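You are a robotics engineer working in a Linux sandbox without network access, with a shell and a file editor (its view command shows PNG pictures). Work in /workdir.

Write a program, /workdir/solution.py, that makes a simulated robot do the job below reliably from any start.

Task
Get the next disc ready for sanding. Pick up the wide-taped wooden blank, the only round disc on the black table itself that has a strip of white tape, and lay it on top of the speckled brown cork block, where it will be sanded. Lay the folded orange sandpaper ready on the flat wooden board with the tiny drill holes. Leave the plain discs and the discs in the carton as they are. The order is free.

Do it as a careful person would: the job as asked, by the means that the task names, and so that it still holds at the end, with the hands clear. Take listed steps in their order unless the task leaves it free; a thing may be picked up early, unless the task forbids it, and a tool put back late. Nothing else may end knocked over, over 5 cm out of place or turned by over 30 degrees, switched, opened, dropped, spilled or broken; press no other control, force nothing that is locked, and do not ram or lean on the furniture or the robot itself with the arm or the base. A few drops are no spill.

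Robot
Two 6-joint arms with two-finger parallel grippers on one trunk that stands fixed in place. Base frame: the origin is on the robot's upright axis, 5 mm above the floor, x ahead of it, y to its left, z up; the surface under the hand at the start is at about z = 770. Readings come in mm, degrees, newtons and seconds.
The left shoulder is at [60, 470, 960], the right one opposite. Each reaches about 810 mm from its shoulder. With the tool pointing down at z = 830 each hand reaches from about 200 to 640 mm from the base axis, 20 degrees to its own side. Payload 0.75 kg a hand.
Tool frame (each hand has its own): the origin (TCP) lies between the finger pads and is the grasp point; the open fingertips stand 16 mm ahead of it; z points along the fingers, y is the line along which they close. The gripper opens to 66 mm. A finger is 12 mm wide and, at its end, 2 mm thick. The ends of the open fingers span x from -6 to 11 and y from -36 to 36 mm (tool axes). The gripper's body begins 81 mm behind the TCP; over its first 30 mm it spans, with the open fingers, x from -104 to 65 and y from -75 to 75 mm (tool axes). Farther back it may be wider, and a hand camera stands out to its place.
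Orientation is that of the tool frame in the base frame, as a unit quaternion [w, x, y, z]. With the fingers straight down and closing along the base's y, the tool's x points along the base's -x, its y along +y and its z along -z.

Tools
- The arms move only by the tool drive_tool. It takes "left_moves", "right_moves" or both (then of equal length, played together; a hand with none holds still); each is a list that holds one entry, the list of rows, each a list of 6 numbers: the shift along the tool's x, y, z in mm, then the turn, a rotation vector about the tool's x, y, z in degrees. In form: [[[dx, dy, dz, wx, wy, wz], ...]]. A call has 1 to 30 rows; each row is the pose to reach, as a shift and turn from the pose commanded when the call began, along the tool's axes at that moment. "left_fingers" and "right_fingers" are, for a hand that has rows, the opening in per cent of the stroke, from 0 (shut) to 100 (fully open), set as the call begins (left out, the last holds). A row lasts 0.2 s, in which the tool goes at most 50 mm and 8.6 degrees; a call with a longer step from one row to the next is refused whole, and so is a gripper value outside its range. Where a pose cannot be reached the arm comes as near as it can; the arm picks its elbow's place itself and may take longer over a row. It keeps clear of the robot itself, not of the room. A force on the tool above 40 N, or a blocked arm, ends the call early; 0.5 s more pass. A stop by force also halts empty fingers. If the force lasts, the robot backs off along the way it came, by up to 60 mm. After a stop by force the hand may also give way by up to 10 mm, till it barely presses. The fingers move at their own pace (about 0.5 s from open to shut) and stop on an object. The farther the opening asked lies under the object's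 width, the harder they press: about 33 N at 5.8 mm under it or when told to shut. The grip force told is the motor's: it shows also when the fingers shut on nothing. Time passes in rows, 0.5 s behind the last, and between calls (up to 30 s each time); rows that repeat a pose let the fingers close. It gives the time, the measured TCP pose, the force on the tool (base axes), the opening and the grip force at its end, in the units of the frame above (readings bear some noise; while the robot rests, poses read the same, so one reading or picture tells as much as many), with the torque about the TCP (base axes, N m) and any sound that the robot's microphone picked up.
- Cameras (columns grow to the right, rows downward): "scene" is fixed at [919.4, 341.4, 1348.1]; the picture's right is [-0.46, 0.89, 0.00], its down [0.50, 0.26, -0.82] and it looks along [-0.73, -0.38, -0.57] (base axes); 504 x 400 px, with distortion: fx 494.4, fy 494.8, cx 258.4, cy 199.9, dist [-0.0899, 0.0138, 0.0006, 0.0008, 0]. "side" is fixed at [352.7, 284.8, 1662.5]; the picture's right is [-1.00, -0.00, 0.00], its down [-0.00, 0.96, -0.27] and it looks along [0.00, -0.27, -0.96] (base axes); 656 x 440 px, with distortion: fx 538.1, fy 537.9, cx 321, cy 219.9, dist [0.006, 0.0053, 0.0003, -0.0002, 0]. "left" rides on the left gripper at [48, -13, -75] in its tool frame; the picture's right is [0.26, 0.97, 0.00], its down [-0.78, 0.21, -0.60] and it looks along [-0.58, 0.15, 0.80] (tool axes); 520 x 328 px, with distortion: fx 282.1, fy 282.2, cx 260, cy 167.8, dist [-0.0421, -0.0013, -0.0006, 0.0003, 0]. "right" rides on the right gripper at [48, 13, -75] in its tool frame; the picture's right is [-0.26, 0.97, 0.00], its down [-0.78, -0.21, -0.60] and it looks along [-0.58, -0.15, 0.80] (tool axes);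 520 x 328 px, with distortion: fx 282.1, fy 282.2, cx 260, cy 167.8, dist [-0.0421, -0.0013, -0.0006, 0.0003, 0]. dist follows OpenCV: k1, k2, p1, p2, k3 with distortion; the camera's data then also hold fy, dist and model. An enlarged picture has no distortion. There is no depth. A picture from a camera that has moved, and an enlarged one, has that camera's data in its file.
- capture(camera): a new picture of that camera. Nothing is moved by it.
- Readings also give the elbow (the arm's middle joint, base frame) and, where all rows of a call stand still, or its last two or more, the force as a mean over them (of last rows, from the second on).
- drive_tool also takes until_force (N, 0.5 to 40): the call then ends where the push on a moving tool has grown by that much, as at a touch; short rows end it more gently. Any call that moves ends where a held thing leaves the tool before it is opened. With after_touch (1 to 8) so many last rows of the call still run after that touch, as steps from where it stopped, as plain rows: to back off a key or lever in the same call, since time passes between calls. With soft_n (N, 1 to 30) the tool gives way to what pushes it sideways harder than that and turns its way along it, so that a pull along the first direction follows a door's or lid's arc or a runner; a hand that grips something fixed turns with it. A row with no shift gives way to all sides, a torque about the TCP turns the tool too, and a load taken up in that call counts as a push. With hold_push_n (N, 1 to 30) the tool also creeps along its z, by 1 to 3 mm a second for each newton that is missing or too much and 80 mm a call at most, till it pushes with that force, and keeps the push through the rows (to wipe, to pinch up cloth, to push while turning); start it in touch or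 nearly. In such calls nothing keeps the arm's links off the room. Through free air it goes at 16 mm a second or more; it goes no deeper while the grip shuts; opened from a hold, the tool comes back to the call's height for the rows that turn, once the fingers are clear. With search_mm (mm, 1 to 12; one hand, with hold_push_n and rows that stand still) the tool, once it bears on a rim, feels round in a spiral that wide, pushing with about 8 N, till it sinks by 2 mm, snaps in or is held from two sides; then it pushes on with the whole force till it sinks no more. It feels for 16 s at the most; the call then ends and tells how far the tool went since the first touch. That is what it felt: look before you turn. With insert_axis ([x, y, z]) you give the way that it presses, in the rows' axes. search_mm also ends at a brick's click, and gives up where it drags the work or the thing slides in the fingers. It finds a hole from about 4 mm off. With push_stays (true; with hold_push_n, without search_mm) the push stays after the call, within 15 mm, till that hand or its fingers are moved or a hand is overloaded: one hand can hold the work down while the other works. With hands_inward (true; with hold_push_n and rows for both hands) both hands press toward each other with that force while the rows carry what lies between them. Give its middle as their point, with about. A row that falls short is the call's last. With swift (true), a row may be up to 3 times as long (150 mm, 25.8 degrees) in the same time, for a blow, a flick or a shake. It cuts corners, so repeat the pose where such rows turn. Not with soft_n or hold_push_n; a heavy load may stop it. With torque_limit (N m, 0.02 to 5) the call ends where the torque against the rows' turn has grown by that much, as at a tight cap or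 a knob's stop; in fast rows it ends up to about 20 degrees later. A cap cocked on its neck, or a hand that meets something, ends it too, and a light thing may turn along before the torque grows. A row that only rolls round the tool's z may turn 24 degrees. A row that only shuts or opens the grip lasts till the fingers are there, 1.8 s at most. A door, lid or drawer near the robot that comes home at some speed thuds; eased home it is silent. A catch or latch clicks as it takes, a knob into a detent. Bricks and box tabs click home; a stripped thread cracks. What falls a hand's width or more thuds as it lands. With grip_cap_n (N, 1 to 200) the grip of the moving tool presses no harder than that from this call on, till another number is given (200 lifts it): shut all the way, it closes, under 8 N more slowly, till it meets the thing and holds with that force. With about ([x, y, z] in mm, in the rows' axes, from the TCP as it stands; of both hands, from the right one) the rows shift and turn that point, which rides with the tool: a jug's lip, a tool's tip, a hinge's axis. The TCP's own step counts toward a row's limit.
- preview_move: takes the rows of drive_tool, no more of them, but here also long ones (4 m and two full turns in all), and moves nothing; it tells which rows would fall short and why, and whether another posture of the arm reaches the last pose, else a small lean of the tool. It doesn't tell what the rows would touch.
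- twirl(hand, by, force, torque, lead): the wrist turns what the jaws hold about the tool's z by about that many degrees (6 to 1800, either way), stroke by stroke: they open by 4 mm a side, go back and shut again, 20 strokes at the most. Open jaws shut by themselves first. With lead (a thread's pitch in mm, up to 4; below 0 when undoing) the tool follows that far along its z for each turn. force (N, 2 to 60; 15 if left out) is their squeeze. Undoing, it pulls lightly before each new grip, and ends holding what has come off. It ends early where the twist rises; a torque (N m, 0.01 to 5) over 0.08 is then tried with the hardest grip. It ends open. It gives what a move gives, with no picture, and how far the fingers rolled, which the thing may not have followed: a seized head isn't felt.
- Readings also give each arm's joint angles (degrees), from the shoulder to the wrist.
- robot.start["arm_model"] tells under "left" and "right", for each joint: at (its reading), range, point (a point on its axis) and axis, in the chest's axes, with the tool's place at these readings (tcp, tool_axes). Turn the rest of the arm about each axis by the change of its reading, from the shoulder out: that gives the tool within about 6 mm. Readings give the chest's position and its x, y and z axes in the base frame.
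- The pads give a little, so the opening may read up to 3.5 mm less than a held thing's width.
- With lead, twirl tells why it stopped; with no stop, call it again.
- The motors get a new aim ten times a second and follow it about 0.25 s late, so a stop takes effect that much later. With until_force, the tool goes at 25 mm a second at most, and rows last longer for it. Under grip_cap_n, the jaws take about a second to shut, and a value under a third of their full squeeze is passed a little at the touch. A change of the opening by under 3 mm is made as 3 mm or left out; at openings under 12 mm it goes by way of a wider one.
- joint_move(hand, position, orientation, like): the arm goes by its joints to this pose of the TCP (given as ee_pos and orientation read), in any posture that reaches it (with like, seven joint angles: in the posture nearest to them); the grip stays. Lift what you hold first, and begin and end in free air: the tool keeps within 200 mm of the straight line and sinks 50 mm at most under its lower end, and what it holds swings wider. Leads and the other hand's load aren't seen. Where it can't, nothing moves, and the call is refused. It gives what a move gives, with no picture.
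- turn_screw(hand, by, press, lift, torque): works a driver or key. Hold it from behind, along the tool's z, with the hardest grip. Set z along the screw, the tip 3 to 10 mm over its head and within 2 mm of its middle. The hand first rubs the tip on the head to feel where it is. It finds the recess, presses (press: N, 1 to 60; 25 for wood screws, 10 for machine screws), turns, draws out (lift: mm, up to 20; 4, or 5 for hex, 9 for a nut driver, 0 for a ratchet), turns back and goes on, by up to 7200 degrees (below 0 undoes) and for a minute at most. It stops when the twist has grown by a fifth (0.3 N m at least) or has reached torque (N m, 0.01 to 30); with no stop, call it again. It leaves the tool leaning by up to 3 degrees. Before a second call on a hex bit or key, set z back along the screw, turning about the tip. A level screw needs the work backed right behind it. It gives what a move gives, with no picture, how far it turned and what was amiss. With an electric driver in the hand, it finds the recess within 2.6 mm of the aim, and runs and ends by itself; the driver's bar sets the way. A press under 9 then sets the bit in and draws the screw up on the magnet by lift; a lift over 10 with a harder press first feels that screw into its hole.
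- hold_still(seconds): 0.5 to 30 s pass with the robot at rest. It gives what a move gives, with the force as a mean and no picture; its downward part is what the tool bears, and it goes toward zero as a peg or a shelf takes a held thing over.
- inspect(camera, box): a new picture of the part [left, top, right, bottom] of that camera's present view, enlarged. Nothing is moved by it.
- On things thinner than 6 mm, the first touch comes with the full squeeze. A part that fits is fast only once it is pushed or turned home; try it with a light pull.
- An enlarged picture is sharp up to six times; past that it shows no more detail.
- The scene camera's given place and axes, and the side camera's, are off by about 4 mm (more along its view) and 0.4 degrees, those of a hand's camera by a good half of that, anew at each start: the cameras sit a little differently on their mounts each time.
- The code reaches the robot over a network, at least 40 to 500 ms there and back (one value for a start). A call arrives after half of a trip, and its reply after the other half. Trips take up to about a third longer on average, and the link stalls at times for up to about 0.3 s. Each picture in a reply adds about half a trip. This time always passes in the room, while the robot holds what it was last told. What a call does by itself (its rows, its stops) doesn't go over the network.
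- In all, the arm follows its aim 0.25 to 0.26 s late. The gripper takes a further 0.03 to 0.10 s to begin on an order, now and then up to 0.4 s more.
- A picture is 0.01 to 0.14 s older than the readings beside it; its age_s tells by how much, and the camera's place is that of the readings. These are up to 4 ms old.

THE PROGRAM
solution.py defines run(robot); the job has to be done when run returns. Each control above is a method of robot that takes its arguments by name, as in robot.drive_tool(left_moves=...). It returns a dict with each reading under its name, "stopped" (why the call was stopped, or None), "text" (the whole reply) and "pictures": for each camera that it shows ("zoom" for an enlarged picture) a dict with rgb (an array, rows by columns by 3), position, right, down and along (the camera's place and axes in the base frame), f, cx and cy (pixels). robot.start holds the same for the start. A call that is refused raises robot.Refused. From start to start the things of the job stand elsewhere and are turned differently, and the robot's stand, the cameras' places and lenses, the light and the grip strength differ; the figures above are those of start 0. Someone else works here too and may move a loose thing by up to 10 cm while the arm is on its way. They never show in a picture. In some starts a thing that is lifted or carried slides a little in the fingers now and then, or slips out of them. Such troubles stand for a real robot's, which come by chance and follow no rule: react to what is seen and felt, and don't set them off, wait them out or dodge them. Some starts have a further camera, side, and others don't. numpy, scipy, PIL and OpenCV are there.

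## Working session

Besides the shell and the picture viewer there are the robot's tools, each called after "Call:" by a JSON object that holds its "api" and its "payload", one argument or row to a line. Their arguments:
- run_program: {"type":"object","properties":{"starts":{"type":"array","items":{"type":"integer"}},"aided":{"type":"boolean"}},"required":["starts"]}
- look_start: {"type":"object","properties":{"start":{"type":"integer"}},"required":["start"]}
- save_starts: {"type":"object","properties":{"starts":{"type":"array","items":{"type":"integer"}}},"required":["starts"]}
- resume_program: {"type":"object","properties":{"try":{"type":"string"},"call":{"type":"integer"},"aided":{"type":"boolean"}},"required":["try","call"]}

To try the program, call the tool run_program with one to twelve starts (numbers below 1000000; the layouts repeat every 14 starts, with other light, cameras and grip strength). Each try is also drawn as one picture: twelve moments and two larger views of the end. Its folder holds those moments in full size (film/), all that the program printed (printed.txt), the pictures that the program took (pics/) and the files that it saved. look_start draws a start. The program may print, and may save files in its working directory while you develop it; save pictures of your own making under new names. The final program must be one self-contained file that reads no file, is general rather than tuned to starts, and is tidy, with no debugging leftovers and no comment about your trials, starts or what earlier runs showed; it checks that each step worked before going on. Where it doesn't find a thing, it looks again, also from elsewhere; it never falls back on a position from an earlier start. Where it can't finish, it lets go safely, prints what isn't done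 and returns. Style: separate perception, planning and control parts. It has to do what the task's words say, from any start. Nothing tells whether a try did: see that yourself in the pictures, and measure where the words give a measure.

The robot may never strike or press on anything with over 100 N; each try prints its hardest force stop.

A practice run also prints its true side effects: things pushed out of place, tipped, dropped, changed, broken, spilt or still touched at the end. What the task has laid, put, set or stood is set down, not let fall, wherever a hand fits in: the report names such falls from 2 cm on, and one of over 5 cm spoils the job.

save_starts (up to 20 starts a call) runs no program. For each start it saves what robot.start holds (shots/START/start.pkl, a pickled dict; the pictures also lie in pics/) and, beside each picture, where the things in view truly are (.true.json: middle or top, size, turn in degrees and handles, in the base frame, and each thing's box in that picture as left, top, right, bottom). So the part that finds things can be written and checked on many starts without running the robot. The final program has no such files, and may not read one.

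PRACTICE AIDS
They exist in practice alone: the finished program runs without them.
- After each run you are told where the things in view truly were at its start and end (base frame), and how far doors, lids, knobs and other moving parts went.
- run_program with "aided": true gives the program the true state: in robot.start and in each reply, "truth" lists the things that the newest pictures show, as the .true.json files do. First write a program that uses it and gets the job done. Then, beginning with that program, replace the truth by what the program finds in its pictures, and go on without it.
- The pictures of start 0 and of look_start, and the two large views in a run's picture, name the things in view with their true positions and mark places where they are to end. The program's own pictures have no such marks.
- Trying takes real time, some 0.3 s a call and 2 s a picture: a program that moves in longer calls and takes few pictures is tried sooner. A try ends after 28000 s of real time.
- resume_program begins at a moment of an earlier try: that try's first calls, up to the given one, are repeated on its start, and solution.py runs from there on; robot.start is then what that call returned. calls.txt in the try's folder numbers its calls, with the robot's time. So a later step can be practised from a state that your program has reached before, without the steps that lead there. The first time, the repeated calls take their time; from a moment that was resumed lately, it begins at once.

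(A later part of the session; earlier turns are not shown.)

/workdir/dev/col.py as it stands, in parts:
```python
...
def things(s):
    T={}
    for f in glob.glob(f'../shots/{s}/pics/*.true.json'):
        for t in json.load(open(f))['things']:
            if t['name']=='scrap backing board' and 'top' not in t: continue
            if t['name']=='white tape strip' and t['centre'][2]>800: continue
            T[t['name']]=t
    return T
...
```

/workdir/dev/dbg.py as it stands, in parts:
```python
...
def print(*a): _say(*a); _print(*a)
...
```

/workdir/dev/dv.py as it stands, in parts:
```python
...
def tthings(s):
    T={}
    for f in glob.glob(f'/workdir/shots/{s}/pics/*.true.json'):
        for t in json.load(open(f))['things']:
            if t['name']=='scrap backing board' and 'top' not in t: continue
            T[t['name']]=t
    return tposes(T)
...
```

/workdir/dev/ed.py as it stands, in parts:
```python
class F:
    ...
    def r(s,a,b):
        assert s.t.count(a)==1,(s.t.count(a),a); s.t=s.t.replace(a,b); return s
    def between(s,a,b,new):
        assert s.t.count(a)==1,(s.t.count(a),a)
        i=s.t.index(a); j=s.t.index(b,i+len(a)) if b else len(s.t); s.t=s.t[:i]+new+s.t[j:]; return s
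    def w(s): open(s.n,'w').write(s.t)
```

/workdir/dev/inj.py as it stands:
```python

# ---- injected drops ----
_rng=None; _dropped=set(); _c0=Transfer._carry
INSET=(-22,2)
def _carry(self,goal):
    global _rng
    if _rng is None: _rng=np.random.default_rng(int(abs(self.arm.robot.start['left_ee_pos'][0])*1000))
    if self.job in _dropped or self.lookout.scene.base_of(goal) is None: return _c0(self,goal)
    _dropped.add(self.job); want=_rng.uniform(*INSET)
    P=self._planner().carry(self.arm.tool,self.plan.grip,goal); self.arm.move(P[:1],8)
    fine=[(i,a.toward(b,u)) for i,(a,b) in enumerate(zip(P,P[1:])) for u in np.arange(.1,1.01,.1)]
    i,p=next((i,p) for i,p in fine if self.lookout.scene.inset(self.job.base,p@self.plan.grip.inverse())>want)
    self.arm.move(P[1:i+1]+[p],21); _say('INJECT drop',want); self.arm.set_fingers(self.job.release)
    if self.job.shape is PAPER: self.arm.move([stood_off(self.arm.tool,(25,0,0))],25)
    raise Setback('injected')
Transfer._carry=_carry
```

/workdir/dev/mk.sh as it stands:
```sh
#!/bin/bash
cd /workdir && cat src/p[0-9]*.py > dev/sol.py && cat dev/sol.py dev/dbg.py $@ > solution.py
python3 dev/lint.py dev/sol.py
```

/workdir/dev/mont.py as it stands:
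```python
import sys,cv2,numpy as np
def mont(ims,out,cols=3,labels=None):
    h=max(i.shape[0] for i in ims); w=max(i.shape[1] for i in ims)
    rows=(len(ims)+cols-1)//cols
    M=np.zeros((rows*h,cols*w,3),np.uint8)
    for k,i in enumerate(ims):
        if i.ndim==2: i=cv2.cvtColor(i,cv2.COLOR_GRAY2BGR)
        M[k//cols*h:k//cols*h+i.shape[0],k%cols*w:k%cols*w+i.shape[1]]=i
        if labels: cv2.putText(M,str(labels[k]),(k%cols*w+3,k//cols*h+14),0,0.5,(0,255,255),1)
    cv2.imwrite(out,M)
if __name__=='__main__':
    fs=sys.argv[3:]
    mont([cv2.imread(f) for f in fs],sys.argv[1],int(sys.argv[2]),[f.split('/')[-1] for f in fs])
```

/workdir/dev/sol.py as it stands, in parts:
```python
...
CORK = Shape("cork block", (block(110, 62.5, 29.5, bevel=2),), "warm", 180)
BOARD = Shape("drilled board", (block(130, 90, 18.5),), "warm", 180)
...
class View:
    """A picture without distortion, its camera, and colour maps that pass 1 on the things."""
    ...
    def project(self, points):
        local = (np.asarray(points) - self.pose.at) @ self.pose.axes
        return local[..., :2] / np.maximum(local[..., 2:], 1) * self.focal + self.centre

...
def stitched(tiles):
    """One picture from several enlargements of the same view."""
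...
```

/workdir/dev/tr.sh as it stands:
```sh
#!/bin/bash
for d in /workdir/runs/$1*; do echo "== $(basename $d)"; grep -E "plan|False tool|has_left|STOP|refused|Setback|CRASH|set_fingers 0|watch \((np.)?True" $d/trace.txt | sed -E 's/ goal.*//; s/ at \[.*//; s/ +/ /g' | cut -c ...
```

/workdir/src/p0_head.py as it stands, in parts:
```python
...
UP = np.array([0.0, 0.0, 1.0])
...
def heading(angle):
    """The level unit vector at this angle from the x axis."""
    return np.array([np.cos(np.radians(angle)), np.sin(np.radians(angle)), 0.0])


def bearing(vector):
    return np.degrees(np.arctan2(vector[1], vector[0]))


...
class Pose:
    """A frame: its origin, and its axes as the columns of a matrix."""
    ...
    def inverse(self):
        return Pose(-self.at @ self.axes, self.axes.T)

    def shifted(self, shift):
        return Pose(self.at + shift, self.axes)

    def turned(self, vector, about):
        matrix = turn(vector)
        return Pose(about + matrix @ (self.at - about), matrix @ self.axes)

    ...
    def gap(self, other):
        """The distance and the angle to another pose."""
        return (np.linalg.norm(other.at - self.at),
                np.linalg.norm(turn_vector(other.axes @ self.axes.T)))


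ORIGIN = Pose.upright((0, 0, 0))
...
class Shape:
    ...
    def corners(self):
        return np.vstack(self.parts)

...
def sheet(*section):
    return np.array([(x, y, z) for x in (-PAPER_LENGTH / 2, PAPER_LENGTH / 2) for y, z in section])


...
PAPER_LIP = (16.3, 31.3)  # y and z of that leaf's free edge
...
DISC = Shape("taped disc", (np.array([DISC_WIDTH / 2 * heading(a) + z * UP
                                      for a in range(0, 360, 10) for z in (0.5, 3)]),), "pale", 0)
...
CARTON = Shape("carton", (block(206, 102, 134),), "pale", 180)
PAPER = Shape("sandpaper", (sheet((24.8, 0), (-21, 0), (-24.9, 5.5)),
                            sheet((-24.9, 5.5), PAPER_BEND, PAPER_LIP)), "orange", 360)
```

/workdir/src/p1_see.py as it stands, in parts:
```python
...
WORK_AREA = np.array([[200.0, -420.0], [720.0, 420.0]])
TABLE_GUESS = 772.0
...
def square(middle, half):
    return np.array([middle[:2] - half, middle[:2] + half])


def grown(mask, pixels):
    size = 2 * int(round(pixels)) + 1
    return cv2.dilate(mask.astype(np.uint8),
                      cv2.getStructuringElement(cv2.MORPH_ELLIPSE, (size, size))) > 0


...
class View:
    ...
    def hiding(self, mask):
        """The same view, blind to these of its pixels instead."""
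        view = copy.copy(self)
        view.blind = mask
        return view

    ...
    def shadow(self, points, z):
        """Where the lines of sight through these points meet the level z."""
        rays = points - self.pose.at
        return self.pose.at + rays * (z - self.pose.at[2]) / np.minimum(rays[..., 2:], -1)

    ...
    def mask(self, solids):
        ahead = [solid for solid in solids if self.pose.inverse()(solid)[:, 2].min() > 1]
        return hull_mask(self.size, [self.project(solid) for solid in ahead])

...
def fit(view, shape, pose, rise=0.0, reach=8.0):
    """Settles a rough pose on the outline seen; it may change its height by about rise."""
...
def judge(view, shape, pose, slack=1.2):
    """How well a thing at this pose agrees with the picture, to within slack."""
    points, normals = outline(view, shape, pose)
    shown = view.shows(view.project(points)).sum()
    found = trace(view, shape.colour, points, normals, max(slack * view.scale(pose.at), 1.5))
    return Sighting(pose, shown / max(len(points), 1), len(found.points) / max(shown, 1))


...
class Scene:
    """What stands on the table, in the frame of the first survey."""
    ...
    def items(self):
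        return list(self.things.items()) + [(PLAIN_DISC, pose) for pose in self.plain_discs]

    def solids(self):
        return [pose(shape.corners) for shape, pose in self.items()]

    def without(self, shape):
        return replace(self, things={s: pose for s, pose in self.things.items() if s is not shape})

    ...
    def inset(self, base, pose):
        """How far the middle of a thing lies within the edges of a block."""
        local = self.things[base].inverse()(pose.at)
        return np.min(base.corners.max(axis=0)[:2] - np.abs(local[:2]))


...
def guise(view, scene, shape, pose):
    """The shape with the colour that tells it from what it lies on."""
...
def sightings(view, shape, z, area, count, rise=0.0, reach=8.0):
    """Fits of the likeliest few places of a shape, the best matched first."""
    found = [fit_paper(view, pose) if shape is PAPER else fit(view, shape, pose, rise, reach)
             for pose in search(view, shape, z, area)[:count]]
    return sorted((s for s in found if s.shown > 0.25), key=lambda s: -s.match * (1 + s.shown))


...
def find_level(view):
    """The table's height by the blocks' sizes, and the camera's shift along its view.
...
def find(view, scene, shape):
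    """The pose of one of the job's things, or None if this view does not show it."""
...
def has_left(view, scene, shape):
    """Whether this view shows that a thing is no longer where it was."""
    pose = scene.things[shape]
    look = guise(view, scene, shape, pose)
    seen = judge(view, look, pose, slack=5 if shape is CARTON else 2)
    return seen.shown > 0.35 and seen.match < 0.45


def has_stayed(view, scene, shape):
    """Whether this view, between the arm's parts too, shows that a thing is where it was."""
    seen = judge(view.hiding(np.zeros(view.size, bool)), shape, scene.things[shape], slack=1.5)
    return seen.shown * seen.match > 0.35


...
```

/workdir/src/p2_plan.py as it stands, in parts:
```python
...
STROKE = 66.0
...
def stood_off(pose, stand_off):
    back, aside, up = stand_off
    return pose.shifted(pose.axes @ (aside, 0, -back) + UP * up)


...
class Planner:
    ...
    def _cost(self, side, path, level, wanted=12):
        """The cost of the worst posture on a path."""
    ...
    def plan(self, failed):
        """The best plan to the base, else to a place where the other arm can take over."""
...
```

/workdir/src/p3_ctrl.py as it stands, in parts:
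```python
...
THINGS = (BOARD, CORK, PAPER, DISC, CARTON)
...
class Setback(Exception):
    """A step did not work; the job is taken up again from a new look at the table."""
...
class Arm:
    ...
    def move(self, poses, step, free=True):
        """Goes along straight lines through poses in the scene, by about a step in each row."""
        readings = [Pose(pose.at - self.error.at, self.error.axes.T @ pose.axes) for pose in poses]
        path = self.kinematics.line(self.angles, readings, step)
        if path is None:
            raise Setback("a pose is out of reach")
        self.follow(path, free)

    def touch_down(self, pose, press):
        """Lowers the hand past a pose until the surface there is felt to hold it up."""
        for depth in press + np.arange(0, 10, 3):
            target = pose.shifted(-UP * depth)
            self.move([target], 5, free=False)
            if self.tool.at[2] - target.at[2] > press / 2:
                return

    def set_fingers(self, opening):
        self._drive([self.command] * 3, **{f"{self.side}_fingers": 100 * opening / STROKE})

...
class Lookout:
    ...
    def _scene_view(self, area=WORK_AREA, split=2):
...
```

Call:
{"api": "run_program", "payload": {
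  "starts": [16,18,19,21,24],
  "aided": true
}}

```text
start 16: the program ran to its end; ended at 150 s after 90 calls; force stops 0; side effects: none; picture: runs/014_start16/film.png
truly, at the start (base frame, mm): wide-taped wooden blank middle [367.0, -37.0, 777.0], turned -90.0 degrees; sanding block middle [281.0, 70.0, 791.0], turned 124.0 degrees; folded sandpaper middle [526.0, -124.0, 786.0], its own corners [[490.0, -105.0, 776.0], [491.0, -113.0, 807.0], [554.0, -100.0, 807.0], [552.0, -92.0, 776.0]], 53% lying open; scrap backing board top [403.0, -142.0, 794.0], turned 103.0 degrees; white tape strip middle [460.0, -298.0, 856.0], turned -22.0 degrees; narrow-taped wooden blank middle [463.0, -305.0, 853.0], turned -88.0 degrees; wooden blank middle [460.0, -267.0, 830.0], turned 9.0 degrees; wooden key fob middle [428.0, -321.0, 840.0], turned -73.0 degrees; wooden blank middle [448.0, -268.0, 821.0], turned 96.0 degrees; wooden blank middle [478.0, -310.0, 848.0], turned -17.0 degrees; wooden blank middle [470.0, -317.0, 847.0], turned -50.0 degrees; wooden blank middle [509.0, -283.0, 851.0], turned 120.0 degrees; wooden blank middle [501.0, -303.0, 848.0], turned -13.0 degrees; wooden blank middle [491.0, -312.0, 846.0], turned 48.0 degrees; wooden blank middle [490.0, -297.0, 836.0], turned -31.0 degrees; wooden blank middle [470.0, -278.0, 818.0], turned 4.0 degrees
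truly, at the end (base frame, mm): wide-taped wooden blank middle [280.0, 70.0, 807.0], turned -109.0 degrees; sanding block middle [279.0, 69.0, 791.0], turned 124.0 degrees; folded sandpaper middle [466.0, -117.0, 796.0], its own corners [[429.0, -96.0, 798.0], [441.0, -102.0, 827.0], [500.0, -94.0, 804.0], [488.0, -88.0, 776.0]], 54% lying open; scrap backing board top [403.0, -142.0, 794.0], turned 103.0 degrees; drill battery middle [271.0, 444.0, 811.0], turned -90.0 degrees; cordless drill middle [364.0, 413.0, 815.0], turned -90.0 degrees; drill trigger middle [394.0, 441.0, 812.0], slid to -0.0 (shut 0.0, open 8.0); black cash book cover middle [340.0, 470.0, 783.0], turned to -0.0 degrees (shut 0.0, open 175.0); black cash book middle [340.0, 468.0, 780.0], turned -90.0 degrees; drill direction switch middle [407.0, 420.0, 816.0], slid to 3.0 (shut -3.0, open 3.0); drill torque collar middle [444.0, 458.0, 813.0], turned to 288.0 degrees (shut 0.0, open 288.0); chuck sleeve middle [449.0, 489.0, 813.0], turned to 0.0 degrees (shut 0.0, open 180.0); patterned exercise book cover middle [415.0, 466.0, 787.0], turned to -0.0 degrees (shut 0.0, open 175.0); patterned exercise book middle [416.0, 464.0, 785.0], turned -87.0 degrees; stapled order booklet middle [422.0, 437.0, 776.0], turned -84.0 degrees; drill speed slider middle [468.0, 416.0, 813.0], slid to 0.0 (shut 0.0, open 10.0)
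truly, parts that move: drill trigger slides from 0 (shut) to 8 (open) mm: -0 at the start, -0 to -0 on the way, -0 at the end; black cash book cover turns from 0 (shut) to 175 (open) degrees: -0 at the start, -0 to -0 on the way, -0 at the end; drill direction switch slides from -3 (shut) to 3 (open) mm: 3 at the start, 3 to 3 on the way, 3 at the end; drill torque collar turns from 0 (shut) to 288 (open) degrees: 288 at the start, 288 to 288 on the way, 288 at the end; chuck sleeve turns from 0 (shut) to 180 (open) degrees: 0 at the start, 0 to 0 on the way, 0 at the end; patterned exercise book cover turns from 0 (shut) to 175 (open) degrees: -0 at the start, -0 to -0 on the way, -0 at the end; drill speed slider slides from 0 (shut) to 10 (open) mm: 0 at the start, 0 to 0 on the way, 0 at the end
Setback: injected.
Setback: things are not as surveyed at the taped disc.
Setback: injected.
Not done: the sandpaper is not seen to lie well on the drilled board.

start 18: the program ran to its end; ended at 308 s after 183 calls; force stops 0; side effects: none; picture: runs/014_start18/film.png
truly, at the start (base frame, mm): wide-taped wooden blank middle [407.0, 86.0, 777.0], turned -84.0 degrees; sanding block middle [361.0, 173.0, 790.0], turned -119.0 degrees; folded sandpaper middle [575.0, 17.0, 785.0], its own corners [[536.0, 32.0, 775.0], [539.0, 24.0, 806.0], [600.0, 44.0, 806.0], [597.0, 52.0, 775.0]], 53% lying open; scrap backing board top [374.0, -1.0, 793.0], turned 16.0 degrees; scrap backing board middle [374.0, -1.0, 784.0], turned 16.0 degrees; white tape strip middle [404.0, 88.0, 778.0], turned -80.0 degrees; sanded wooden disc middle [530.0, 267.0, 783.0], turned -84.0 degrees; sanded wooden disc middle [524.0, 253.0, 777.0], turned -84.0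 degrees; sanded wooden disc middle [532.0, 237.0, 780.0], turned -84.0 degrees; sanded wooden disc middle [546.0, 261.0, 787.0], turned -84.0 degrees; sanded wooden disc middle [535.0, 287.0, 780.0], turned -84.0 degrees; wooden key fob middle [498.0, -190.0, 840.0], turned -67.0 degrees; white tape strip middle [527.0, -163.0, 856.0], turned -16.0 degrees; sanded wooden disc middle [554.0, 216.0, 781.0], turned -85.0 degrees; narrow-taped wooden blank middle [531.0, -170.0, 852.0], turned -82.0 degrees; wooden blank middle [512.0, -134.0, 820.0], turned 102.0 degrees
truly, at the end (base frame, mm): wide-taped wooden blank middle [409.0, 111.0, 777.0], turned -89.0 degrees; sanding block middle [415.0, 198.0, 790.0], turned -118.0 degrees; folded sandpaper middle [459.0, 8.0, 796.0], its own corners [[418.0, 17.0, 800.0], [431.0, 13.0, 828.0], [485.0, 40.0, 806.0], [471.0, 43.0, 776.0]], 55% lying open; scrap backing board top [374.0, -1.0, 793.0], turned 16.0 degrees; drill battery middle [262.0, 555.0, 811.0], turned -84.0 degrees; cordless drill middle [358.0, 534.0, 814.0], turned -84.0 degrees; black cash book cover middle [328.0, 588.0, 782.0], turned to -0.0 degrees (shut 0.0, open 175.0); black cash book middle [328.0, 587.0, 779.0], turned -84.0 degrees; drill torque collar middle [432.0, 587.0, 812.0], turned to 288.0 degrees (shut 0.0, open 288.0); drill speed slider middle [461.0, 548.0, 813.0], slid to 0.0 (shut 0.0, open 10.0); patterned exercise book cover middle [403.0, 592.0, 786.0], turned to -0.0 degrees (shut 0.0, open 175.0); patterned exercise book middle [404.0, 590.0, 784.0], turned -81.0 degrees; stapled order booklet middle [413.0, 564.0, 776.0], turned -78.0 degrees; chuck sleeve middle [435.0, 618.0, 813.0], turned to 0.0 degrees (shut 0.0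, open 180.0); small tape roll middle [501.0, 467.0, 784.0], turned -84.0 degrees; paper receipt middle [482.0, 605.0, 787.0], its own corners [[455.0, 645.0, 787.0], [463.0, 560.0, 787.0], [509.0, 565.0, 787.0], [501.0, 649.0, 787.0]], 100% lying open
truly, parts that move: drill direction switch slides from -3 (shut) to 3 (open) mm: 3 at the start, 3 to 3 on the way, 3 at the end; drill trigger slides from 0 (shut) to 8 (open) mm: -0 at the start, -0 to -0 on the way, -0 at the end; black cash book cover turns from 0 (shut) to 175 (open) degrees: -0 at the start, -0 to -0 on the way, -0 at the end; drill torque collar turns from 0 (shut) to 288 (open) degrees: 288 at the start, 288 to 288 on the way, 288 at the end; drill speed slider slides from 0 (shut) to 10 (open) mm: 0 at the start, 0 to 0 on the way, 0 at the end; patterned exercise book cover turns from 0 (shut) to 175 (open) degrees: -0 at the start, -0 to -0 on the way, -0 at the end; chuck sleeve turns from 0 (shut) to 180 (open) degrees: 0 at the start, 0 to 0 on the way, 0 at the end
Setback: injected.
Setback: things are not as surveyed at the sandpaper.
Setback: things are not as surveyed at the sandpaper.
Setback: the taped disc is not before the fingers.
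Setback: things are not as surveyed at the taped disc.
Setback: injected.
Setback: things are not as surveyed at the sandpaper.
Setback: things are not as surveyed at the sandpaper.
Setback: things are not as surveyed at the sandpaper.
Setback: things are not as surveyed at the taped disc.
Setback: things are not as surveyed at the taped disc.
Setback: things are not as surveyed at the taped disc.
Setback: things are not as surveyed at the sandpaper.
Setback: things are not as surveyed at the sandpaper.
Not done: the sandpaper is not seen to lie well on the drilled board.
Not done: the taped disc is not seen to lie well on the cork block.

start 19: the program ran to its end; ended at 199 s after 115 calls; force stops 0; side effects: none; picture: runs/014_start19/film.png
truly, at the start (base frame, mm): wide-taped wooden blank middle [378.0, 41.0, 782.0], turned -89.0 degrees; sanding block middle [390.0, 158.0, 796.0], turned -57.0 degrees; folded sandpaper middle [539.0, -42.0, 791.0], its own corners [[502.0, -24.0, 781.0], [504.0, -32.0, 812.0], [566.0, -18.0, 812.0], [564.0, -10.0, 781.0]], 53% lying open; scrap backing board top [323.0, -97.0, 799.0], turned 82.0 degrees; scrap backing board middle [323.0, -97.0, 790.0], turned 82.0 degrees; white tape strip middle [475.0, -217.0, 862.0], turned -21.0 degrees; wooden blank middle [475.0, -187.0, 835.0], turned 10.0 degrees; wooden blank middle [463.0, -188.0, 826.0], turned 97.0 degrees; wooden key fob middle [444.0, -242.0, 846.0], turned -72.0 degrees; narrow-taped wooden blank middle [479.0, -225.0, 858.0], turned -87.0 degrees; wooden blank middle [439.0, -192.0, 801.0], turned 84.0 degrees; wooden blank middle [465.0, -195.0, 811.0], turned -67.0 degrees; wooden blank middle [485.0, -236.0, 852.0],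 turned -49.0 degrees; wooden blank middle [485.0, -198.0, 824.0], turned 5.0 degrees; wooden blank middle [494.0, -230.0, 853.0], turned -16.0 degrees; shrink-wrapped fob pack middle [437.0, -242.0, 813.0], turned -87.0 degrees
truly, at the end (base frame, mm): wide-taped wooden blank middle [392.0, 157.0, 812.0], turned -102.0 degrees; sanding block middle [393.0, 155.0, 796.0], turned -57.0 degrees; folded sandpaper middle [396.0, -76.0, 801.0], its own corners [[367.0, -45.0, 802.0], [376.0, -55.0, 831.0], [436.0, -64.0, 810.0], [427.0, -54.0, 781.0]], 54% lying open; scrap backing board top [323.0, -97.0, 799.0], turned 82.0 degrees; drill battery middle [274.0, 521.0, 817.0], turned -89.0 degrees; cordless drill middle [368.0, 491.0, 820.0], turned -89.0 degrees; drill trigger middle [397.0, 520.0, 818.0], slid to -0.0 (shut 0.0, open 8.0); black cash book cover middle [342.0, 548.0, 788.0], turned to -0.0 degrees (shut 0.0, open 175.0); drill torque collar middle [446.0, 538.0, 818.0], turned to 288.0 degrees (shut 0.0, open 288.0); patterned exercise book cover middle [418.0, 545.0, 792.0], turned to -0.0 degrees (shut 0.0, open 175.0); patterned exercise book middle [418.0, 543.0, 790.0], turned -86.0 degrees; chuck sleeve middle [451.0, 569.0, 818.0], turned to 0.0 degrees (shut 0.0, open 180.0); stapled order booklet middle [425.0, 517.0, 782.0], turned -83.0 degrees; wooden key fob middle [444.0, -242.0, 846.0], turned -72.0 degrees; paper receipt middle [497.0, 551.0, 793.0], its own corners [[474.0, 593.0, 793.0], [475.0, 508.0, 792.0], [521.0, 509.0, 792.0], [520.0, 594.0, 793.0]], 100% lying open; small tape roll middle [504.0, 413.0, 790.0], turned -89.0 degrees
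truly, parts that move: drill trigger slides from 0 (shut) to 8 (open) mm: -0 at the start, -0 to -0 on the way, -0 at the end; drill direction switch slides from -3 (shut) to 3 (open) mm: 3 at the start, 3 to 3 on the way, 3 at the end; black cash book cover turns from 0 (shut) to 175 (open) degrees: -0 at the start, -0 to -0 on the way, -0 at the end; drill torque collar turns from 0 (shut) to 288 (open) degrees: 288 at the start, 288 to 288 on the way, 288 at the end; patterned exercise book cover turns from 0 (shut) to 175 (open) degrees: -0 at the start, -0 to -0 on the way, -0 at the end; chuck sleeve turns from 0 (shut) to 180 (open) degrees: 0 at the start, 0 to 0 on the way, 0 at the end
Setback: injected.
Setback: injected.
Setback: things are not as surveyed at the sandpaper.
Setback: things are not as surveyed at the sandpaper.
Setback: things are not as surveyed at the sandpaper.
Not done: the sandpaper is not seen to lie well on the drilled board.

start 21: the program ran to its end; ended at 307 s after 237 calls; force stops 0; side effects: none; picture: runs/014_start21/film.png
truly, at the start (base frame, mm): wide-taped wooden blank middle [419.0, -11.0, 783.0], turned -84.0 degrees; sanding block middle [319.0, 165.0, 796.0], turned -28.0 degrees; folded sandpaper middle [587.0, -80.0, 792.0], its own corners [[549.0, -65.0, 782.0], [551.0, -73.0, 813.0], [612.0, -53.0, 813.0], [610.0, -45.0, 782.0]], 53% lying open; scrap backing board top [363.0, -178.0, 799.0], turned 96.0 degrees; sanded wooden disc middle [541.0, 170.0, 790.0], turned -84.0 degrees; scrap backing board middle [363.0, -178.0, 790.0], turned 96.0 degrees; sanded wooden disc middle [536.0, 156.0, 783.0], turned -84.0 degrees; sanded wooden disc middle [543.0, 140.0, 786.0],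 turned -84.0 degrees; sanded wooden disc middle [557.0, 164.0, 793.0], turned -84.0 degrees; sanded wooden disc middle [546.0, 189.0, 786.0], turned -84.0 degrees; white tape strip middle [416.0, -10.0, 785.0], turned -80.0 degrees; sanded wooden disc middle [565.0, 119.0, 788.0], turned -84.0 degrees; sanded wooden disc middle [586.0, 187.0, 783.0], turned -84.0 degrees; sanded wooden disc middle [599.0, 154.0, 789.0], turned -84.0 degrees; sanded wooden disc middle [597.0, 181.0, 786.0], turned -84.0 degrees; sanded wooden disc middle [614.0, 132.0, 783.0], turned -84.0 degrees
truly, at the end (base frame, mm): wide-taped wooden blank middle [362.0, 97.0, 799.0], turned -99.0 degrees; sanding block middle [319.0, 165.0, 796.0], turned -28.0 degrees; folded sandpaper middle [428.0, -155.0, 802.0], its own corners [[387.0, -147.0, 806.0], [400.0, -153.0, 834.0], [453.0, -123.0, 815.0], [440.0, -117.0, 785.0]], 54% lying open; scrap backing board top [363.0, -178.0, 799.0], turned 96.0 degrees; drill battery middle [272.0, 456.0, 817.0], turned -84.0 degrees; cordless drill middle [368.0, 436.0, 821.0], turned -84.0 degrees; drill trigger middle [394.0, 467.0, 818.0], slid to -0.0 (shut 0.0, open 8.0); black cash book cover middle [338.0, 490.0, 789.0], turned to -0.0 degrees (shut 0.0, open 175.0); black cash book middle [338.0, 488.0, 786.0], turned -83.0 degrees; drill torque collar middle [442.0, 490.0, 819.0], turned to 288.0 degrees (shut 0.0, open 288.0); chuck sleeve middle [444.0, 520.0, 819.0], turned to 0.0 degrees (shut 0.0, open 180.0); patterned exercise book cover middle [413.0, 494.0, 793.0], turned to -0.0 degrees (shut 0.0, open 175.0); drill chuck middle [444.0, 524.0, 819.0], turned to 0.0 degrees (shut 0.0, open 360.0); patterned exercise book middle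 [413.0, 492.0, 791.0], turned -81.0 degrees; stapled order booklet middle [423.0, 466.0, 782.0], turned -77.0 degrees; drill speed slider middle [471.0, 450.0, 819.0], slid to 0.0 (shut 0.0, open 10.0)
truly, parts that move: drill trigger slides from 0 (shut) to 8 (open) mm: -0 at the start, -0 to -0 on the way, -0 at the end; black cash book cover turns from 0 (shut) to 175 (open) degrees: -0 at the start, -0 to -0 on the way, -0 at the end; drill direction switch slides from -3 (shut) to 3 (open) mm: 3 at the start, 3 to 3 on the way, 3 at the end; drill torque collar turns from 0 (shut) to 288 (open) degrees: 288 at the start, 288 to 288 on the way, 288 at the end; chuck sleeve turns from 0 (shut) to 180 (open) degrees: 0 at the start, 0 to 0 on the way, 0 at the end; patterned exercise book cover turns from 0 (shut) to 175 (open) degrees: -0 at the start, -0 to -0 on the way, -0 at the end; drill chuck turns from 0 (shut) to 360 (open) degrees: 0 at the start, 0 to 0 on the way, 0 at the end; drill speed slider slides from 0 (shut) to 10 (open) mm: 0 at the start, 0 to 0 on the way, 0 at the end
Setback: injected.
Setback: injected.
Setback: things are not as surveyed at the taped disc.
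Setback: things are not as surveyed at the taped disc.
Setback: things are not as surveyed at the taped disc.
Setback: things are not as surveyed at the taped disc.
Setback: things are not as surveyed at the taped disc.
Setback: things are not as surveyed at the taped disc.
Setback: things are not as surveyed at the taped disc.
Setback: things are not as surveyed at the taped disc.
Setback: things are not as surveyed at the taped disc.
Setback: things are not as surveyed at the taped disc.
Setback: things are not as surveyed at the taped disc.
Setback: things are not as surveyed at the taped disc.
Not done: the sandpaper is not seen to lie well on the drilled board.
Not done: the taped disc is not seen to lie well on the cork block.

start 24: the program ran to its end; ended at 699 s after 471 calls; force stops 0; side effects: none; picture: runs/014_start24/film.png
truly, at the start (base frame, mm): wide-taped wooden blank middle [420.0, 116.0, 782.0], turned -95.0 degrees; sanding block middle [319.0, 195.0, 796.0], turned 118.0 degrees; folded sandpaper middle [571.0, 16.0, 791.0], its own corners [[536.0, 38.0, 781.0], [537.0, 30.0, 812.0], [601.0, 37.0, 812.0], [600.0, 46.0, 781.0]], 53% lying open; scrap backing board top [309.0, -37.0, 799.0], turned 125.0 degrees; scrap backing board middle [309.0, -37.0, 790.0], turned 125.0 degrees; wooden key fob middle [456.0, -172.0, 846.0], turned -78.0 degrees; white tape strip middle [490.0, -151.0, 862.0], turned -27.0 degrees; wooden blank middle [493.0, -121.0, 835.0], turned 4.0 degrees; narrow-taped wooden blank middle [493.0, -159.0, 858.0], turned -93.0 degrees; shrink-wrapped fob pack middle [450.0, -172.0, 813.0], turned -93.0 degrees; wooden blank middle [498.0, -171.0, 852.0], turned -55.0 degrees; wooden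 blank middle [507.0, -166.0, 853.0], turned -22.0 degrees; wooden blank middle [520.0, -153.0, 841.0], turned -36.0 degrees; wooden blank middle [519.0, -168.0, 852.0], turned 43.0 degrees; wooden blank middle [540.0, -141.0, 856.0], turned 115.0 degrees; wooden blank middle [531.0, -160.0, 854.0], turned -18.0 degrees
truly, at the end (base frame, mm): wide-taped wooden blank middle [386.0, 145.0, 797.0], turned -101.0 degrees; sanding block middle [319.0, 192.0, 796.0], turned 118.0 degrees; folded sandpaper middle [384.0, -17.0, 800.0], its own corners [[361.0, 20.0, 797.0], [370.0, 12.0, 828.0], [425.0, -13.0, 807.0], [418.0, -4.0, 781.0]], 54% lying open; scrap backing board top [309.0, -37.0, 799.0], turned 125.0 degrees; drill battery middle [366.0, 604.0, 817.0], turned -95.0 degrees; cordless drill middle [457.0, 565.0, 820.0], turned -95.0 degrees; drill direction switch middle [499.0, 568.0, 821.0], slid to 3.0 (shut -3.0, open 3.0); drill trigger middle [488.0, 590.0, 818.0], slid to -0.0 (shut 0.0, open 8.0); black cash book cover middle [437.0, 624.0, 788.0], turned to -0.0 degrees (shut 0.0, open 175.0); black cash book middle [437.0, 622.0, 785.0], turned -95.0 degrees; drill torque collar middle [540.0, 603.0, 818.0], turned to 288.0 degrees (shut 0.0, open 288.0); patterned exercise book cover middle [512.0, 613.0, 792.0], turned to -0.0 degrees (shut 0.0, open 175.0); patterned exercise book middle [512.0, 611.0, 790.0], turned -92.0 degrees; stapled order booklet middle [516.0, 584.0, 782.0], turned -89.0 degrees; chuck sleeve middle [548.0, 633.0, 818.0], turned to 0.0 degrees (shut 0.0, open 180.0); wooden key fob middle [456.0, -172.0, 846.0], turned -78.0 degrees
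truly, parts that move: drill direction switch slides from -3 (shut) to 3 (open) mm: 3 at the start, 3 to 3 on the way, 3 at the end; drill trigger slides from 0 (shut) to 8 (open) mm: -0 at the start, -0 to -0 on the way, -0 at the end; black cash book cover turns from 0 (shut) to 175 (open) degrees: -0 at the start, -0 to -0 on the way, -0 at the end; drill torque collar turns from 0 (shut) to 288 (open) degrees: 288 at the start, 288 to 288 on the way, 288 at the end; patterned exercise book cover turns from 0 (shut) to 175 (open) degrees: -0 at the start, -0 to -0 on the way, -0 at the end; chuck sleeve turns from 0 (shut) to 180 (open) degrees: 0 at the start, 0 to 0 on the way, 0 at the end; drill speed slider slides from 0 (shut) to 10 (open) mm: 0 at the start, 0 to 0 on the way, 0 at the end
Setback: injected.
Setback: injected.
Setback: things are not as surveyed at the taped disc.
Setback: things are not as surveyed at the taped disc.
Setback: things are not as surveyed at the taped disc.
Setback: things are not as surveyed at the taped disc.
Setback: things are not as surveyed at the taped disc.
Setback: things are not as surveyed at the taped disc.
Setback: the taped disc is not before the fingers.
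Setback: the taped disc is not before the fingers.
Setback: the taped disc is not before the fingers.
Setback: things are not as surveyed at the taped disc.
Setback: things are not as surveyed at the taped disc.
Setback: things are not as surveyed at the taped disc.
Not done: the sandpaper is not seen to lie well on the drilled board.
Not done: the taped disc is not seen to lie well on the cork block.
```

```bash
cd /workdir; dev/tr.sh 014_start18 | cut -c1-90; grep survey runs/014_start18/trace.txt | sed -E 's/ +/ /g; s/.*cork/cork/; s/plain.*//' | uniq | head -9; dev/tr.sh 014_start16 | cut -c1-80
```

```text
== 014_start18
#6 plan sandpaper left cost 9.8 az -30 dip 40 q [ 56. 40. 79. 119. -37. -29.]
#15 set_fingers 0 -> 1.4 30.8
Setback: injected.
#28 plan sandpaper left cost 1.7 az -110 dip 40 q [30. 34. 90. 63. 51. -5.]
#31 orient sandpaper False tool-read [0. 0. 0.] rot [0. 0. 0.] (0.4s)
Setback: things are not as surveyed at the sandpaper.
#39 plan sandpaper left cost 1.9 az -110 dip 40 q [ 28. 37. 84. -119. -54. -3.]
#42 orient sandpaper False tool-read [0. 0. 0.] rot [0. 0. 0.] (0.4s)
Setback: things are not as surveyed at the sandpaper.
#50 plan taped disc left cost 0.1 az -75 dip 90 q [ 48. 40. 66. -0. 74. 153.]
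 has_left cork block 0.85 0.02
#56 orient taped disc False tool-read [ 5.4 5.3 -2.3] rot [ 2.3 -0.8 -0.5] (0.4s)
Setback: the taped disc is not before the fingers.
#64 plan taped disc left cost 0.1 az 105 dip 90 q [ 47. 37. 71. -0. 72. -28.]
 has_left sandpaper 1.00 0.22
#67 orient taped disc False tool-read [0. 0. 0.] rot [0. 0. 0.] (0.3s)
Setback: things are not as surveyed at the taped disc.
#75 plan taped disc left cost 0.3 az -105 dip 90 q [ 48. 39. 67. -0. 74. 123.]
#83 set_fingers 0 -> 48.6 31.1
Setback: injected.
#95 plan sandpaper left cost 4.1 az -120 dip 40 q [ 27. 45. 70. -125. -65. 2.]
#98 orient sandpaper False tool-read [0. 0. 0.] rot [0. 0. 0.] (0.4s)
Setback: things are not as surveyed at the sandpaper.
#106 plan sandpaper left cost 4.1 az -120 dip 40 q [28. 40. 78. 57. 63. -1.]
#109 orient sandpaper False tool-read [0. 0. 0.] rot [0. 0. 0.] (0.4s)
Setback: things are not as surveyed at the sandpaper.
#117 plan sandpaper left cost 6.1 az -120 dip 40 q [ 27. 45. 70. -125. -65. 2.]
#120 orient sandpaper False tool-read [0. 0. 0.] rot [0. 0. 0.] (0.4s)
Setback: things are not as surveyed at the sandpaper.
#128 plan taped disc left cost 0.3 az 75 dip 90 q [ 45. 34. 76. -0. 70. -60.]
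 has_left sandpaper 0.73 0.16
#131 orient taped disc False tool-read [0. 0. 0.] rot [0. 0. 0.] (0.4s)
Setback: things are not as surveyed at the taped disc.
#139 plan taped disc left cost 1.6 az 60 dip 78 q [ 51. 39. 69. -11. 77. -66.]
 has_left sandpaper 0.48 0.19
#142 orient taped disc False tool-read [0. 0. 0.] rot [0. 0. 0.] (0.4s)
Setback: things are not as surveyed at the taped disc.
#150 plan taped disc left cost 1.7 az 120 dip 78 q [ 47. 47. 54. -3. 91. -13.]
 has_left sandpaper 1.00 0.17
#153 orient taped disc False tool-read [0. 0. 0.] rot [0. 0. 0.] (0.3s)
Setback: things are not as surveyed at the taped disc.
#161 plan sandpaper left cost 6.1 az -120 dip 40 q [28. 40. 78. 57. 63. -1.]
#164 orient sandpaper False tool-read [0. 0. 0.] rot [0. 0. 0.] (0.4s)
Setback: things are not as surveyed at the sandpaper.
#172 plan sandpaper left cost 8.1 az -120 dip 40 q [ 27. 45. 70. -125. -65. 2.]
#175 orient sandpaper False tool-read [0. 0. 0.] rot [0. 0. 0.] (0.4s)
Setback: things are not as surveyed at the sandpaper.
cork [365. 172.6 773.2] 61; sandp [578. 18.3 773.2] 18; taped [410.9 86.5 773.2] 0; carto [ 567.3 -152.8 773.2] 8; clutter 1434 seams 7 (4.7s)
cork [365. 172.6 773.2] 61; sandp [456.9 12.7 773.2] 15; taped [410.9 86.5 773.2] 0; 
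Setback: things are not as surveyed at the sandpaper.
cork [365. 172.6 773.2] 61; sandp [456.9 12.7 773.2] 15; taped [410.9 86.5 773.2] 0; 
Setback: things are not as surveyed at the sandpaper.
cork [364.9 172.6 773.2] 61; sandp [456.9 12.7 773.2] 15; taped [410.9 86.5 773.2] 0; 
cork [419.5 197.2 773.2] 62; sandp [456.9 12.7 773.2] 15; taped [410.9 86.5 773.2] 0; 
Setback: things are not as surveyed at the taped disc.
cork [419.5 197.1 773.2] 62; sandp [456.9 12.7 773.2] 15; taped [410.9 86.5 773.2] 0; 
== 014_start16
#6 plan sandpaper right cost 4.5 az -40 dip 46 q [ 59. 38. 77. -48. 70. 40.]
#15 set_fingers 0 -> 1.3 33.5
Setback: injected.
#28 plan None (0.3s)
#28 plan taped disc right cost 0.5 az -90 dip 78 q [ 50. 29. 87. 9. 55. -44.]
 has_left sandpaper 0.37 0.20
#31 orient taped disc False tool-read [0. 0. 0.] rot [0. 0. 0.] (0.3s)
Setback: things are not as surveyed at the taped disc.
#39 plan None (0.3s)
#39 plan taped disc right cost 0.5 az 90 dip 78 q [ 52. 31. 83. 9. 57. 137.]
#47 set_fingers 0 -> 48.4 33.1
Setback: injected.
#59 plan None (0.3s)
#59 plan taped disc right cost 0.8 az 135 dip 78 q [55. 40. 67. 12. 72. 97.]
#67 set_fingers 0 -> 48.5 32.5
#82 plan None (0.3s)
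#86 plan None (0.4s)
```

```bash
cd /workdir/dev; cat > k3.py <<'E'
from dv import *
ims=[]
for s in (16,18,19,21,24):
    st,log=pickle.load(open(f'../runs/014_start{s}/log.pkl','rb'))
    I=[i for i,(n,k,r) in enumerate(log) if n=='inspect' and k['camera']=='scene']
    pic=stitched([log[i][2]['pictures']['zoom'] for i in I[-4:]]); v=View(pic,775)
    T=tthings(s); c=v.project((T[BOARD].at+T[CORK].at)/2+[30,0,0]).astype(int); c=np.maximum(c,(230,170))
    ims.append(pic['rgb'][c[1]-170:c[1]+170,c[0]-230:c[0]+230,::-1].copy())
mont(ims,'m.png',3)
E
python3 k3.py
```

```text
(no output)
```

View /workdir/dev/m.png

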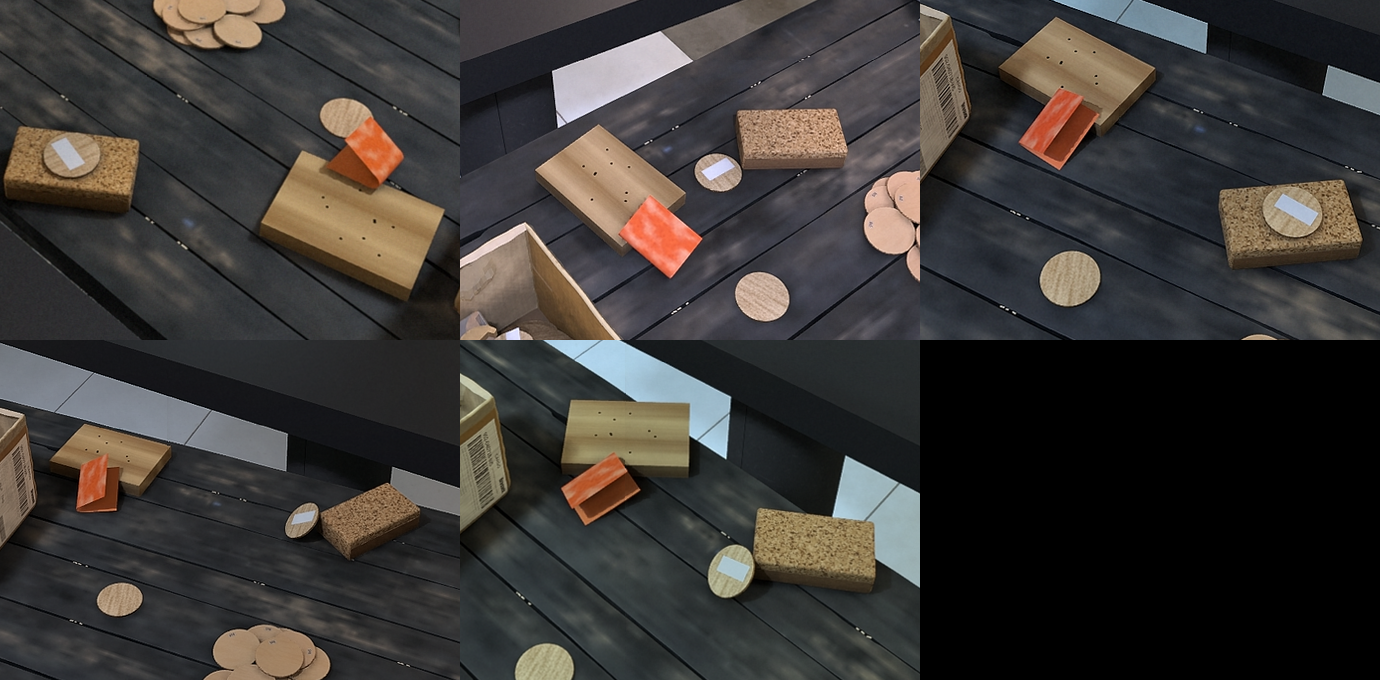

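```bash
cd /workdir; cat > /tmp/e.py <<'E'
from ed import F
F('p0_head.py').r('''    def __call__(self, points):''','''    @property
    def leans(self):
        return self.axes[2, 2] < 0.995

    def __call__(self, points):''').w()
f=F('p1_see.py')
f.r('''    def project(self, points):''','''    def without(self, solids):
        return self.hiding(self.blind | grown(self.mask(solids), 2))

    def moved(self, motion):
        view = copy.copy(self)
        view.pose = motion @ self.pose
        return view

    def project(self, points):''')
f.between('def fit(view','    pixels = max(','''def fit(view, shape, pose, rise=0.0, reach=8.0, tilt=0.0):
    """Settles a rough pose on the outline seen; its height and tilt may change by about so much."""
    leeway = np.array([30, 30, rise, tilt, tilt, 30 if shape.period else 0], float)
''')
f.r('''for base in (CORK, BOARD) if base in self.things
''','''for base in (CORK, BOARD) if base in self.things and not pose.leans
''')
f.r('''    def base_of(self, pose):''','''    def blocks(self):
        return [shape for shape in (CORK, BOARD) if shape in self.things]

    def base_of(self, pose):''').r('for base in (CORK, BOARD) if base in self.things and not pose.leans','for base in self.blocks() if not pose.leans')
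f.r('''def register(view''','''def sighted(view, scene, shape):
    """How well a known thing agrees with the picture, where its outline can be told from others."""
    pose = scene.things[shape]
    if shape is PAPER or scene.base_of(pose):
        others = [p(s.corners) for s, p in scene.things.items() if s is CARTON]
    else:
        others = scene.without(shape).solids()
    return judge(view.without(others), guise(view, scene, shape, pose), pose,
                 slack=4.5 if shape is CARTON or pose.leans else 2)


def register(view''')
f.r('''(shape is not CARTON and scene.base_of(pose) is None)]''','''not (shape is CARTON or pose.leans or scene.base_of(pose))]''')
f.r('seen = judge(view, look, motion @ target, slack=2)','seen = sighted(view.moved(motion.inverse()), scene.without(CARTON), anchor)')
f.r('''            view.pose = motion.inverse() @ view.pose
            break
''','''            return view.moved(motion.inverse())
''')
f.r('view.hiding(view.blind | grown(view.mask(scene.solids()), 2))','view.without(scene.solids())')
f.between('def find_flat(','def find(view','''def fit_leaning(view, shape, pose, z):
    """Settles a tilted pose on the outline seen, with its lowest point on the level z."""
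    for reach in (12, 6, 3):
        height = pose.at[2] - pose(shape.corners)[:, 2].min()
        seen = fit(view, shape, Pose(view.shadow(pose.at, z + height), pose.axes), 0, reach, 15)
        pose = seen.pose
    return seen


def propped(view, scene, shape, flat):
    """A sighting of a thing as lying flat, or as leaning on a block if that fits much better."""
    fits = []
    for prop in scene.blocks():
        if flat.match < 0.88 and -50 < scene.inset(prop, flat.pose) < 20:
            core = prop.corners.max(axis=0) - (25, 25, 0)
            local = scene.things[prop].inverse()(flat.pose.at)
            uphill = bearing(scene.things[prop](np.clip(local, -core, core)) - flat.pose.at)
            for aside, tilt in product((-30, 0, 30), (20, 42)):
                pose = flat.pose.turned(tilt * heading(uphill + aside - 90), flat.pose.at)
                seen = fit_leaning(view, shape, pose, scene.table_z)
                if seen.shown > 0.4 and seen.pose.axes[:, 2] @ heading(uphill) < -0.15:
                    fits.append(seen)
    return max(fits + [flat], key=lambda seen: seen.match + 0.12 * (seen is flat))


def find_flat(view, scene, shape):
    """Sightings of a flat shape on the blocks and on the table, the best at each place."""
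    bare = view if shape is PAPER else view.without(
        [pose(other.corners) for other, pose in scene.without(DISC).things.items()])
    rough = sightings(bare, shape, scene.table_z, WORK_AREA, 3 if shape is PAPER else 12)
    for base in scene.blocks():
        top = scene.things[base].shifted(UP * base.height)
        rough += [seen for seen in sightings(view, guise(view, scene, shape, top), top.at[2],
                                             square(top.at, 80), 2)
                  if scene.base_of(seen.pose) is base]
    found = []
    for seen in sorted((propped(bare, scene, shape, flat) for flat in rough),
                       key=lambda seen: -seen.match * (1 + seen.shown)):
        if seen.match > 0.45 and all(
                np.linalg.norm(view.shadow(other.pose.at, seen.pose.at[2]) - seen.pose.at) > 25
                for other in found):
            found.append(seen)
    return found


''')
f.r('s.match > 0.7 and s.shown > 0.7 and','s.match > 0.75 and s.shown > 0.55 and')
f.between('''    pose = scene.things[shape]
    look = guise''','    return seen.shown > 0.35','''    seen = sighted(view, scene, shape)
''')
f.w()
f=F('p2_plan.py')
f.r('''self.scene.things[self.job.shape]
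''','''self.scene.things[self.job.shape]
        level = start(self.job.shape.corners)[:, 2].min()
''').r('self._cost(side, path, start.at[2])','self._cost(side, path, level)').r('way_in, start.at[2],','way_in, level,').w()
f=F('p3_ctrl.py')
f.r('(BOARD, CORK, PAPER, DISC, CARTON)','(BOARD, CORK, PAPER, CARTON, DISC)')
f.r('''> press / 2:
                return
''','''> press / 2:
                return
        raise Setback("nothing is felt under the fingers")
''')
f.r('''        self.disc_handled = False
''','''        self.disc_handled = False
        self.doubted = {}  # where things were thought to be when a picture seemed to deny it
''')
f.between('        view.pose = motion.inverse() @ view.pose\n        if any(','class Transfer','''        near = [shape for shape in scene.blocks()
                if scene.things[shape].gap(scene.things[anchor])[0] < 150]
        if self._any_left(view.moved(motion.inverse()), scene, near):
            return False
        arm.tool = motion.inverse() @ arm.tool
        return True

    def watch(self, anchor, held=None):
        """By the scene camera: whether anything near a thing has moved, and whether it has not."""
        scene = self.scene.without(held)
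        view = self._scene_view(square(scene.things[anchor].at, 150), 1)
        return self._any_left(view, scene, scene.things), has_stayed(view, scene, anchor)

    def _any_left(self, view, scene, shapes):
        """A thing is doubted once at a place; if a survey finds it there again, that holds."""
        left = {shape: scene.things[shape] for shape in shapes if has_left(view, scene, shape)
                and self.doubted.get(shape, ORIGIN).gap(scene.things[shape])[0] > 3}
        self.doubted.update(left)
        return bool(left)


''')
f.between('''        if job.press:
            arm.touch_down(grasp, job.press)''','        arm.set_fingers(0)','''        self.lookout.disc_handled |= job.shape is DISC
        if job.opening < STROKE:
            arm.set_fingers(job.opening)
        if job.press and not self.start.leans:
            arm.touch_down(grasp, job.press)
        else:
            self.plan.grip = stood_off(self.plan.grip, (-job.press, 0, 0))
            arm.move([self.start @ self.plan.grip], 6)
''')
f.w()
E
PYTHONPATH=dev python3 /tmp/e.py; dev/mk.sh dev/inj.py; cd dev; cat > k4.py <<'E'
# every scene survey in logged aided runs against the truth
from dv import *
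def truth_at(log,i,st):
    T={}
    for j in list(range(i,i+4)):
        for t in log[j][2].get('truth',[]):
            if t['name']=='scrap backing board' and 'top' not in t: continue
            T[t['name']]=t
    return T
def surveys(d):
    st,log=pickle.load(open(d+'/log.pkl','rb')); i=0
    while i<len(log)-3:
        if all(log[j][0]=='inspect' and log[j][1]['camera']=='scene' for j in range(i,i+4)):
            if log[i-1][0]=='joint_move': yield i,stitched([log[j][2]['pictures']['zoom'] for j in range(i,i+4)]),truth_at(log,i,st)
            i+=4
        else: i+=1
if __name__=='__main__':
  for d in sorted(sum((glob.glob('../runs/'+a) for a in sys.argv[1:]),[])):
    z=None; seen=set()
    for i,pic,T in surveys(d):
        key=tuple(tuple(np.round(np.array(T[k]['centre'])/4)) for k in('wide-taped wooden blank','folded sandpaper') if k in T)
        if key in seen: continue
        seen.add(key); t=time.time()
        v=View(pic,z or TABLE_GUESS)
        if z is None: z,sh=find_level(v)
        v.pose=v.pose.shifted(sh); sc=Scene(z)
        for s in THINGS:
            if p:=find(v,sc,s): sc.things[s]=p
        out=[s.name for s in THINGS if s not in sc.things]
        off=sc.things[CORK].at+UP*15-T['sanding block']['centre'] if CORK in sc.things else 0
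        if DISC in sc.things and 'wide-taped wooden blank' in T:
            p=sc.things[DISC]; e=p(UP*1.5)-off-T['wide-taped wooden blank']['centre']
            if p.leans or np.linalg.norm(e)>5: out.append(f"disc {e} n {p.axes[:,2]*57}")
        if PAPER in sc.things and 'folded sandpaper' in T:
            p=sc.things[PAPER]; C=np.array(T['folded sandpaper']['corners']); e=np.linalg.norm((p(sheet((24.8,0),PAPER_LIP))-off)[:,None]-C,axis=2).min(1)
            if p.leans or e.max()>8: out.append(f"paper {e} n {p.axes[:,2]*57}")
        if out: print(d[8:],i,*out,'%.1fs'%(time.time()-t))
        else: print('.',end='')
E
python3 k4.py '014*'
```

```text
014_start16 2 paper [ 4.1 32.   3.1 31.9] n [-0. -0. 57.] 5.8s
014_start16 24 paper [18.  28.6 30.2 19.1] n [ 0.  0. 57.] 4.3s
014_start16 55 paper [18.2 28.7 30.3 19.3] n [ 0.  0. 57.] 4.2s
014_start16 78 paper [18.8 29.2 30.6 19.9] n [ 0.  0. 57.] 4.1s
014_start18 2 paper [ 0.7 32.3  0.4 32.4] n [-0.  0. 57.] 4.1s
014_start18 24 paper [ 9.5 26.2 32.4  0.9] n [ 7.6 20.3 52.7] 3.4s
014_start18 91 paper [ 9.1 25.9 32.5  1.3] n [ 7.6 20.3 52.7] 3.6s
014_start19 2 paper [ 2.2 32.4  0.9 32.4] n [ 0.  0. 57.] 4.6s
014_start19 24 paper [ 9.2 24.6 26.   6.9] n [ 0.  0. 57.] 3.8s
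014_start19 45 paper [ 9.2 24.6 26.   6.9] n [ 0.  0. 57.] 3.6s
014_start19 70 paper [ 2.  24.3 15.7 47.9] n [26.4  9.4 49.6] 3.6s
014_start21 2 paper [ 1.1 31.4  1.3 31.3] n [ 0.  0. 57.] 5.6s
014_start21 24 paper [10.  23.1 22.2 11.3] n [ 0.  0. 57.] 4.8s
014_start21 46 disc [-1.9 -0.5 -1.3] n [ 17.4 -32.2  43.7] paper [10.  23.1 22.2 11.2] n [ 0.  0. 57.] 4.8s
014_start24 2 paper [ 0.4 32.4  0.  32.4] n [ 0.  0. 57.] 4.4s
014_start24 24 paper [ 9.1 28.9 26.5  6.3] n [ 0. -0. 57.] 3.4s
014_start24 44 disc [-1.   0.1 -1.6] n [ 22.9 -24.8  45.9] paper [ 9.  29.  26.5  6.3] n [ 0. -0. 57.] 3.5s
014_start24 272 disc [-1. -1.  0.] n [ 24.9 -25.1  44.7] paper [ 8.6 29.5 26.6  6.1] n [ 0. -0. 57.] 3.5s
```

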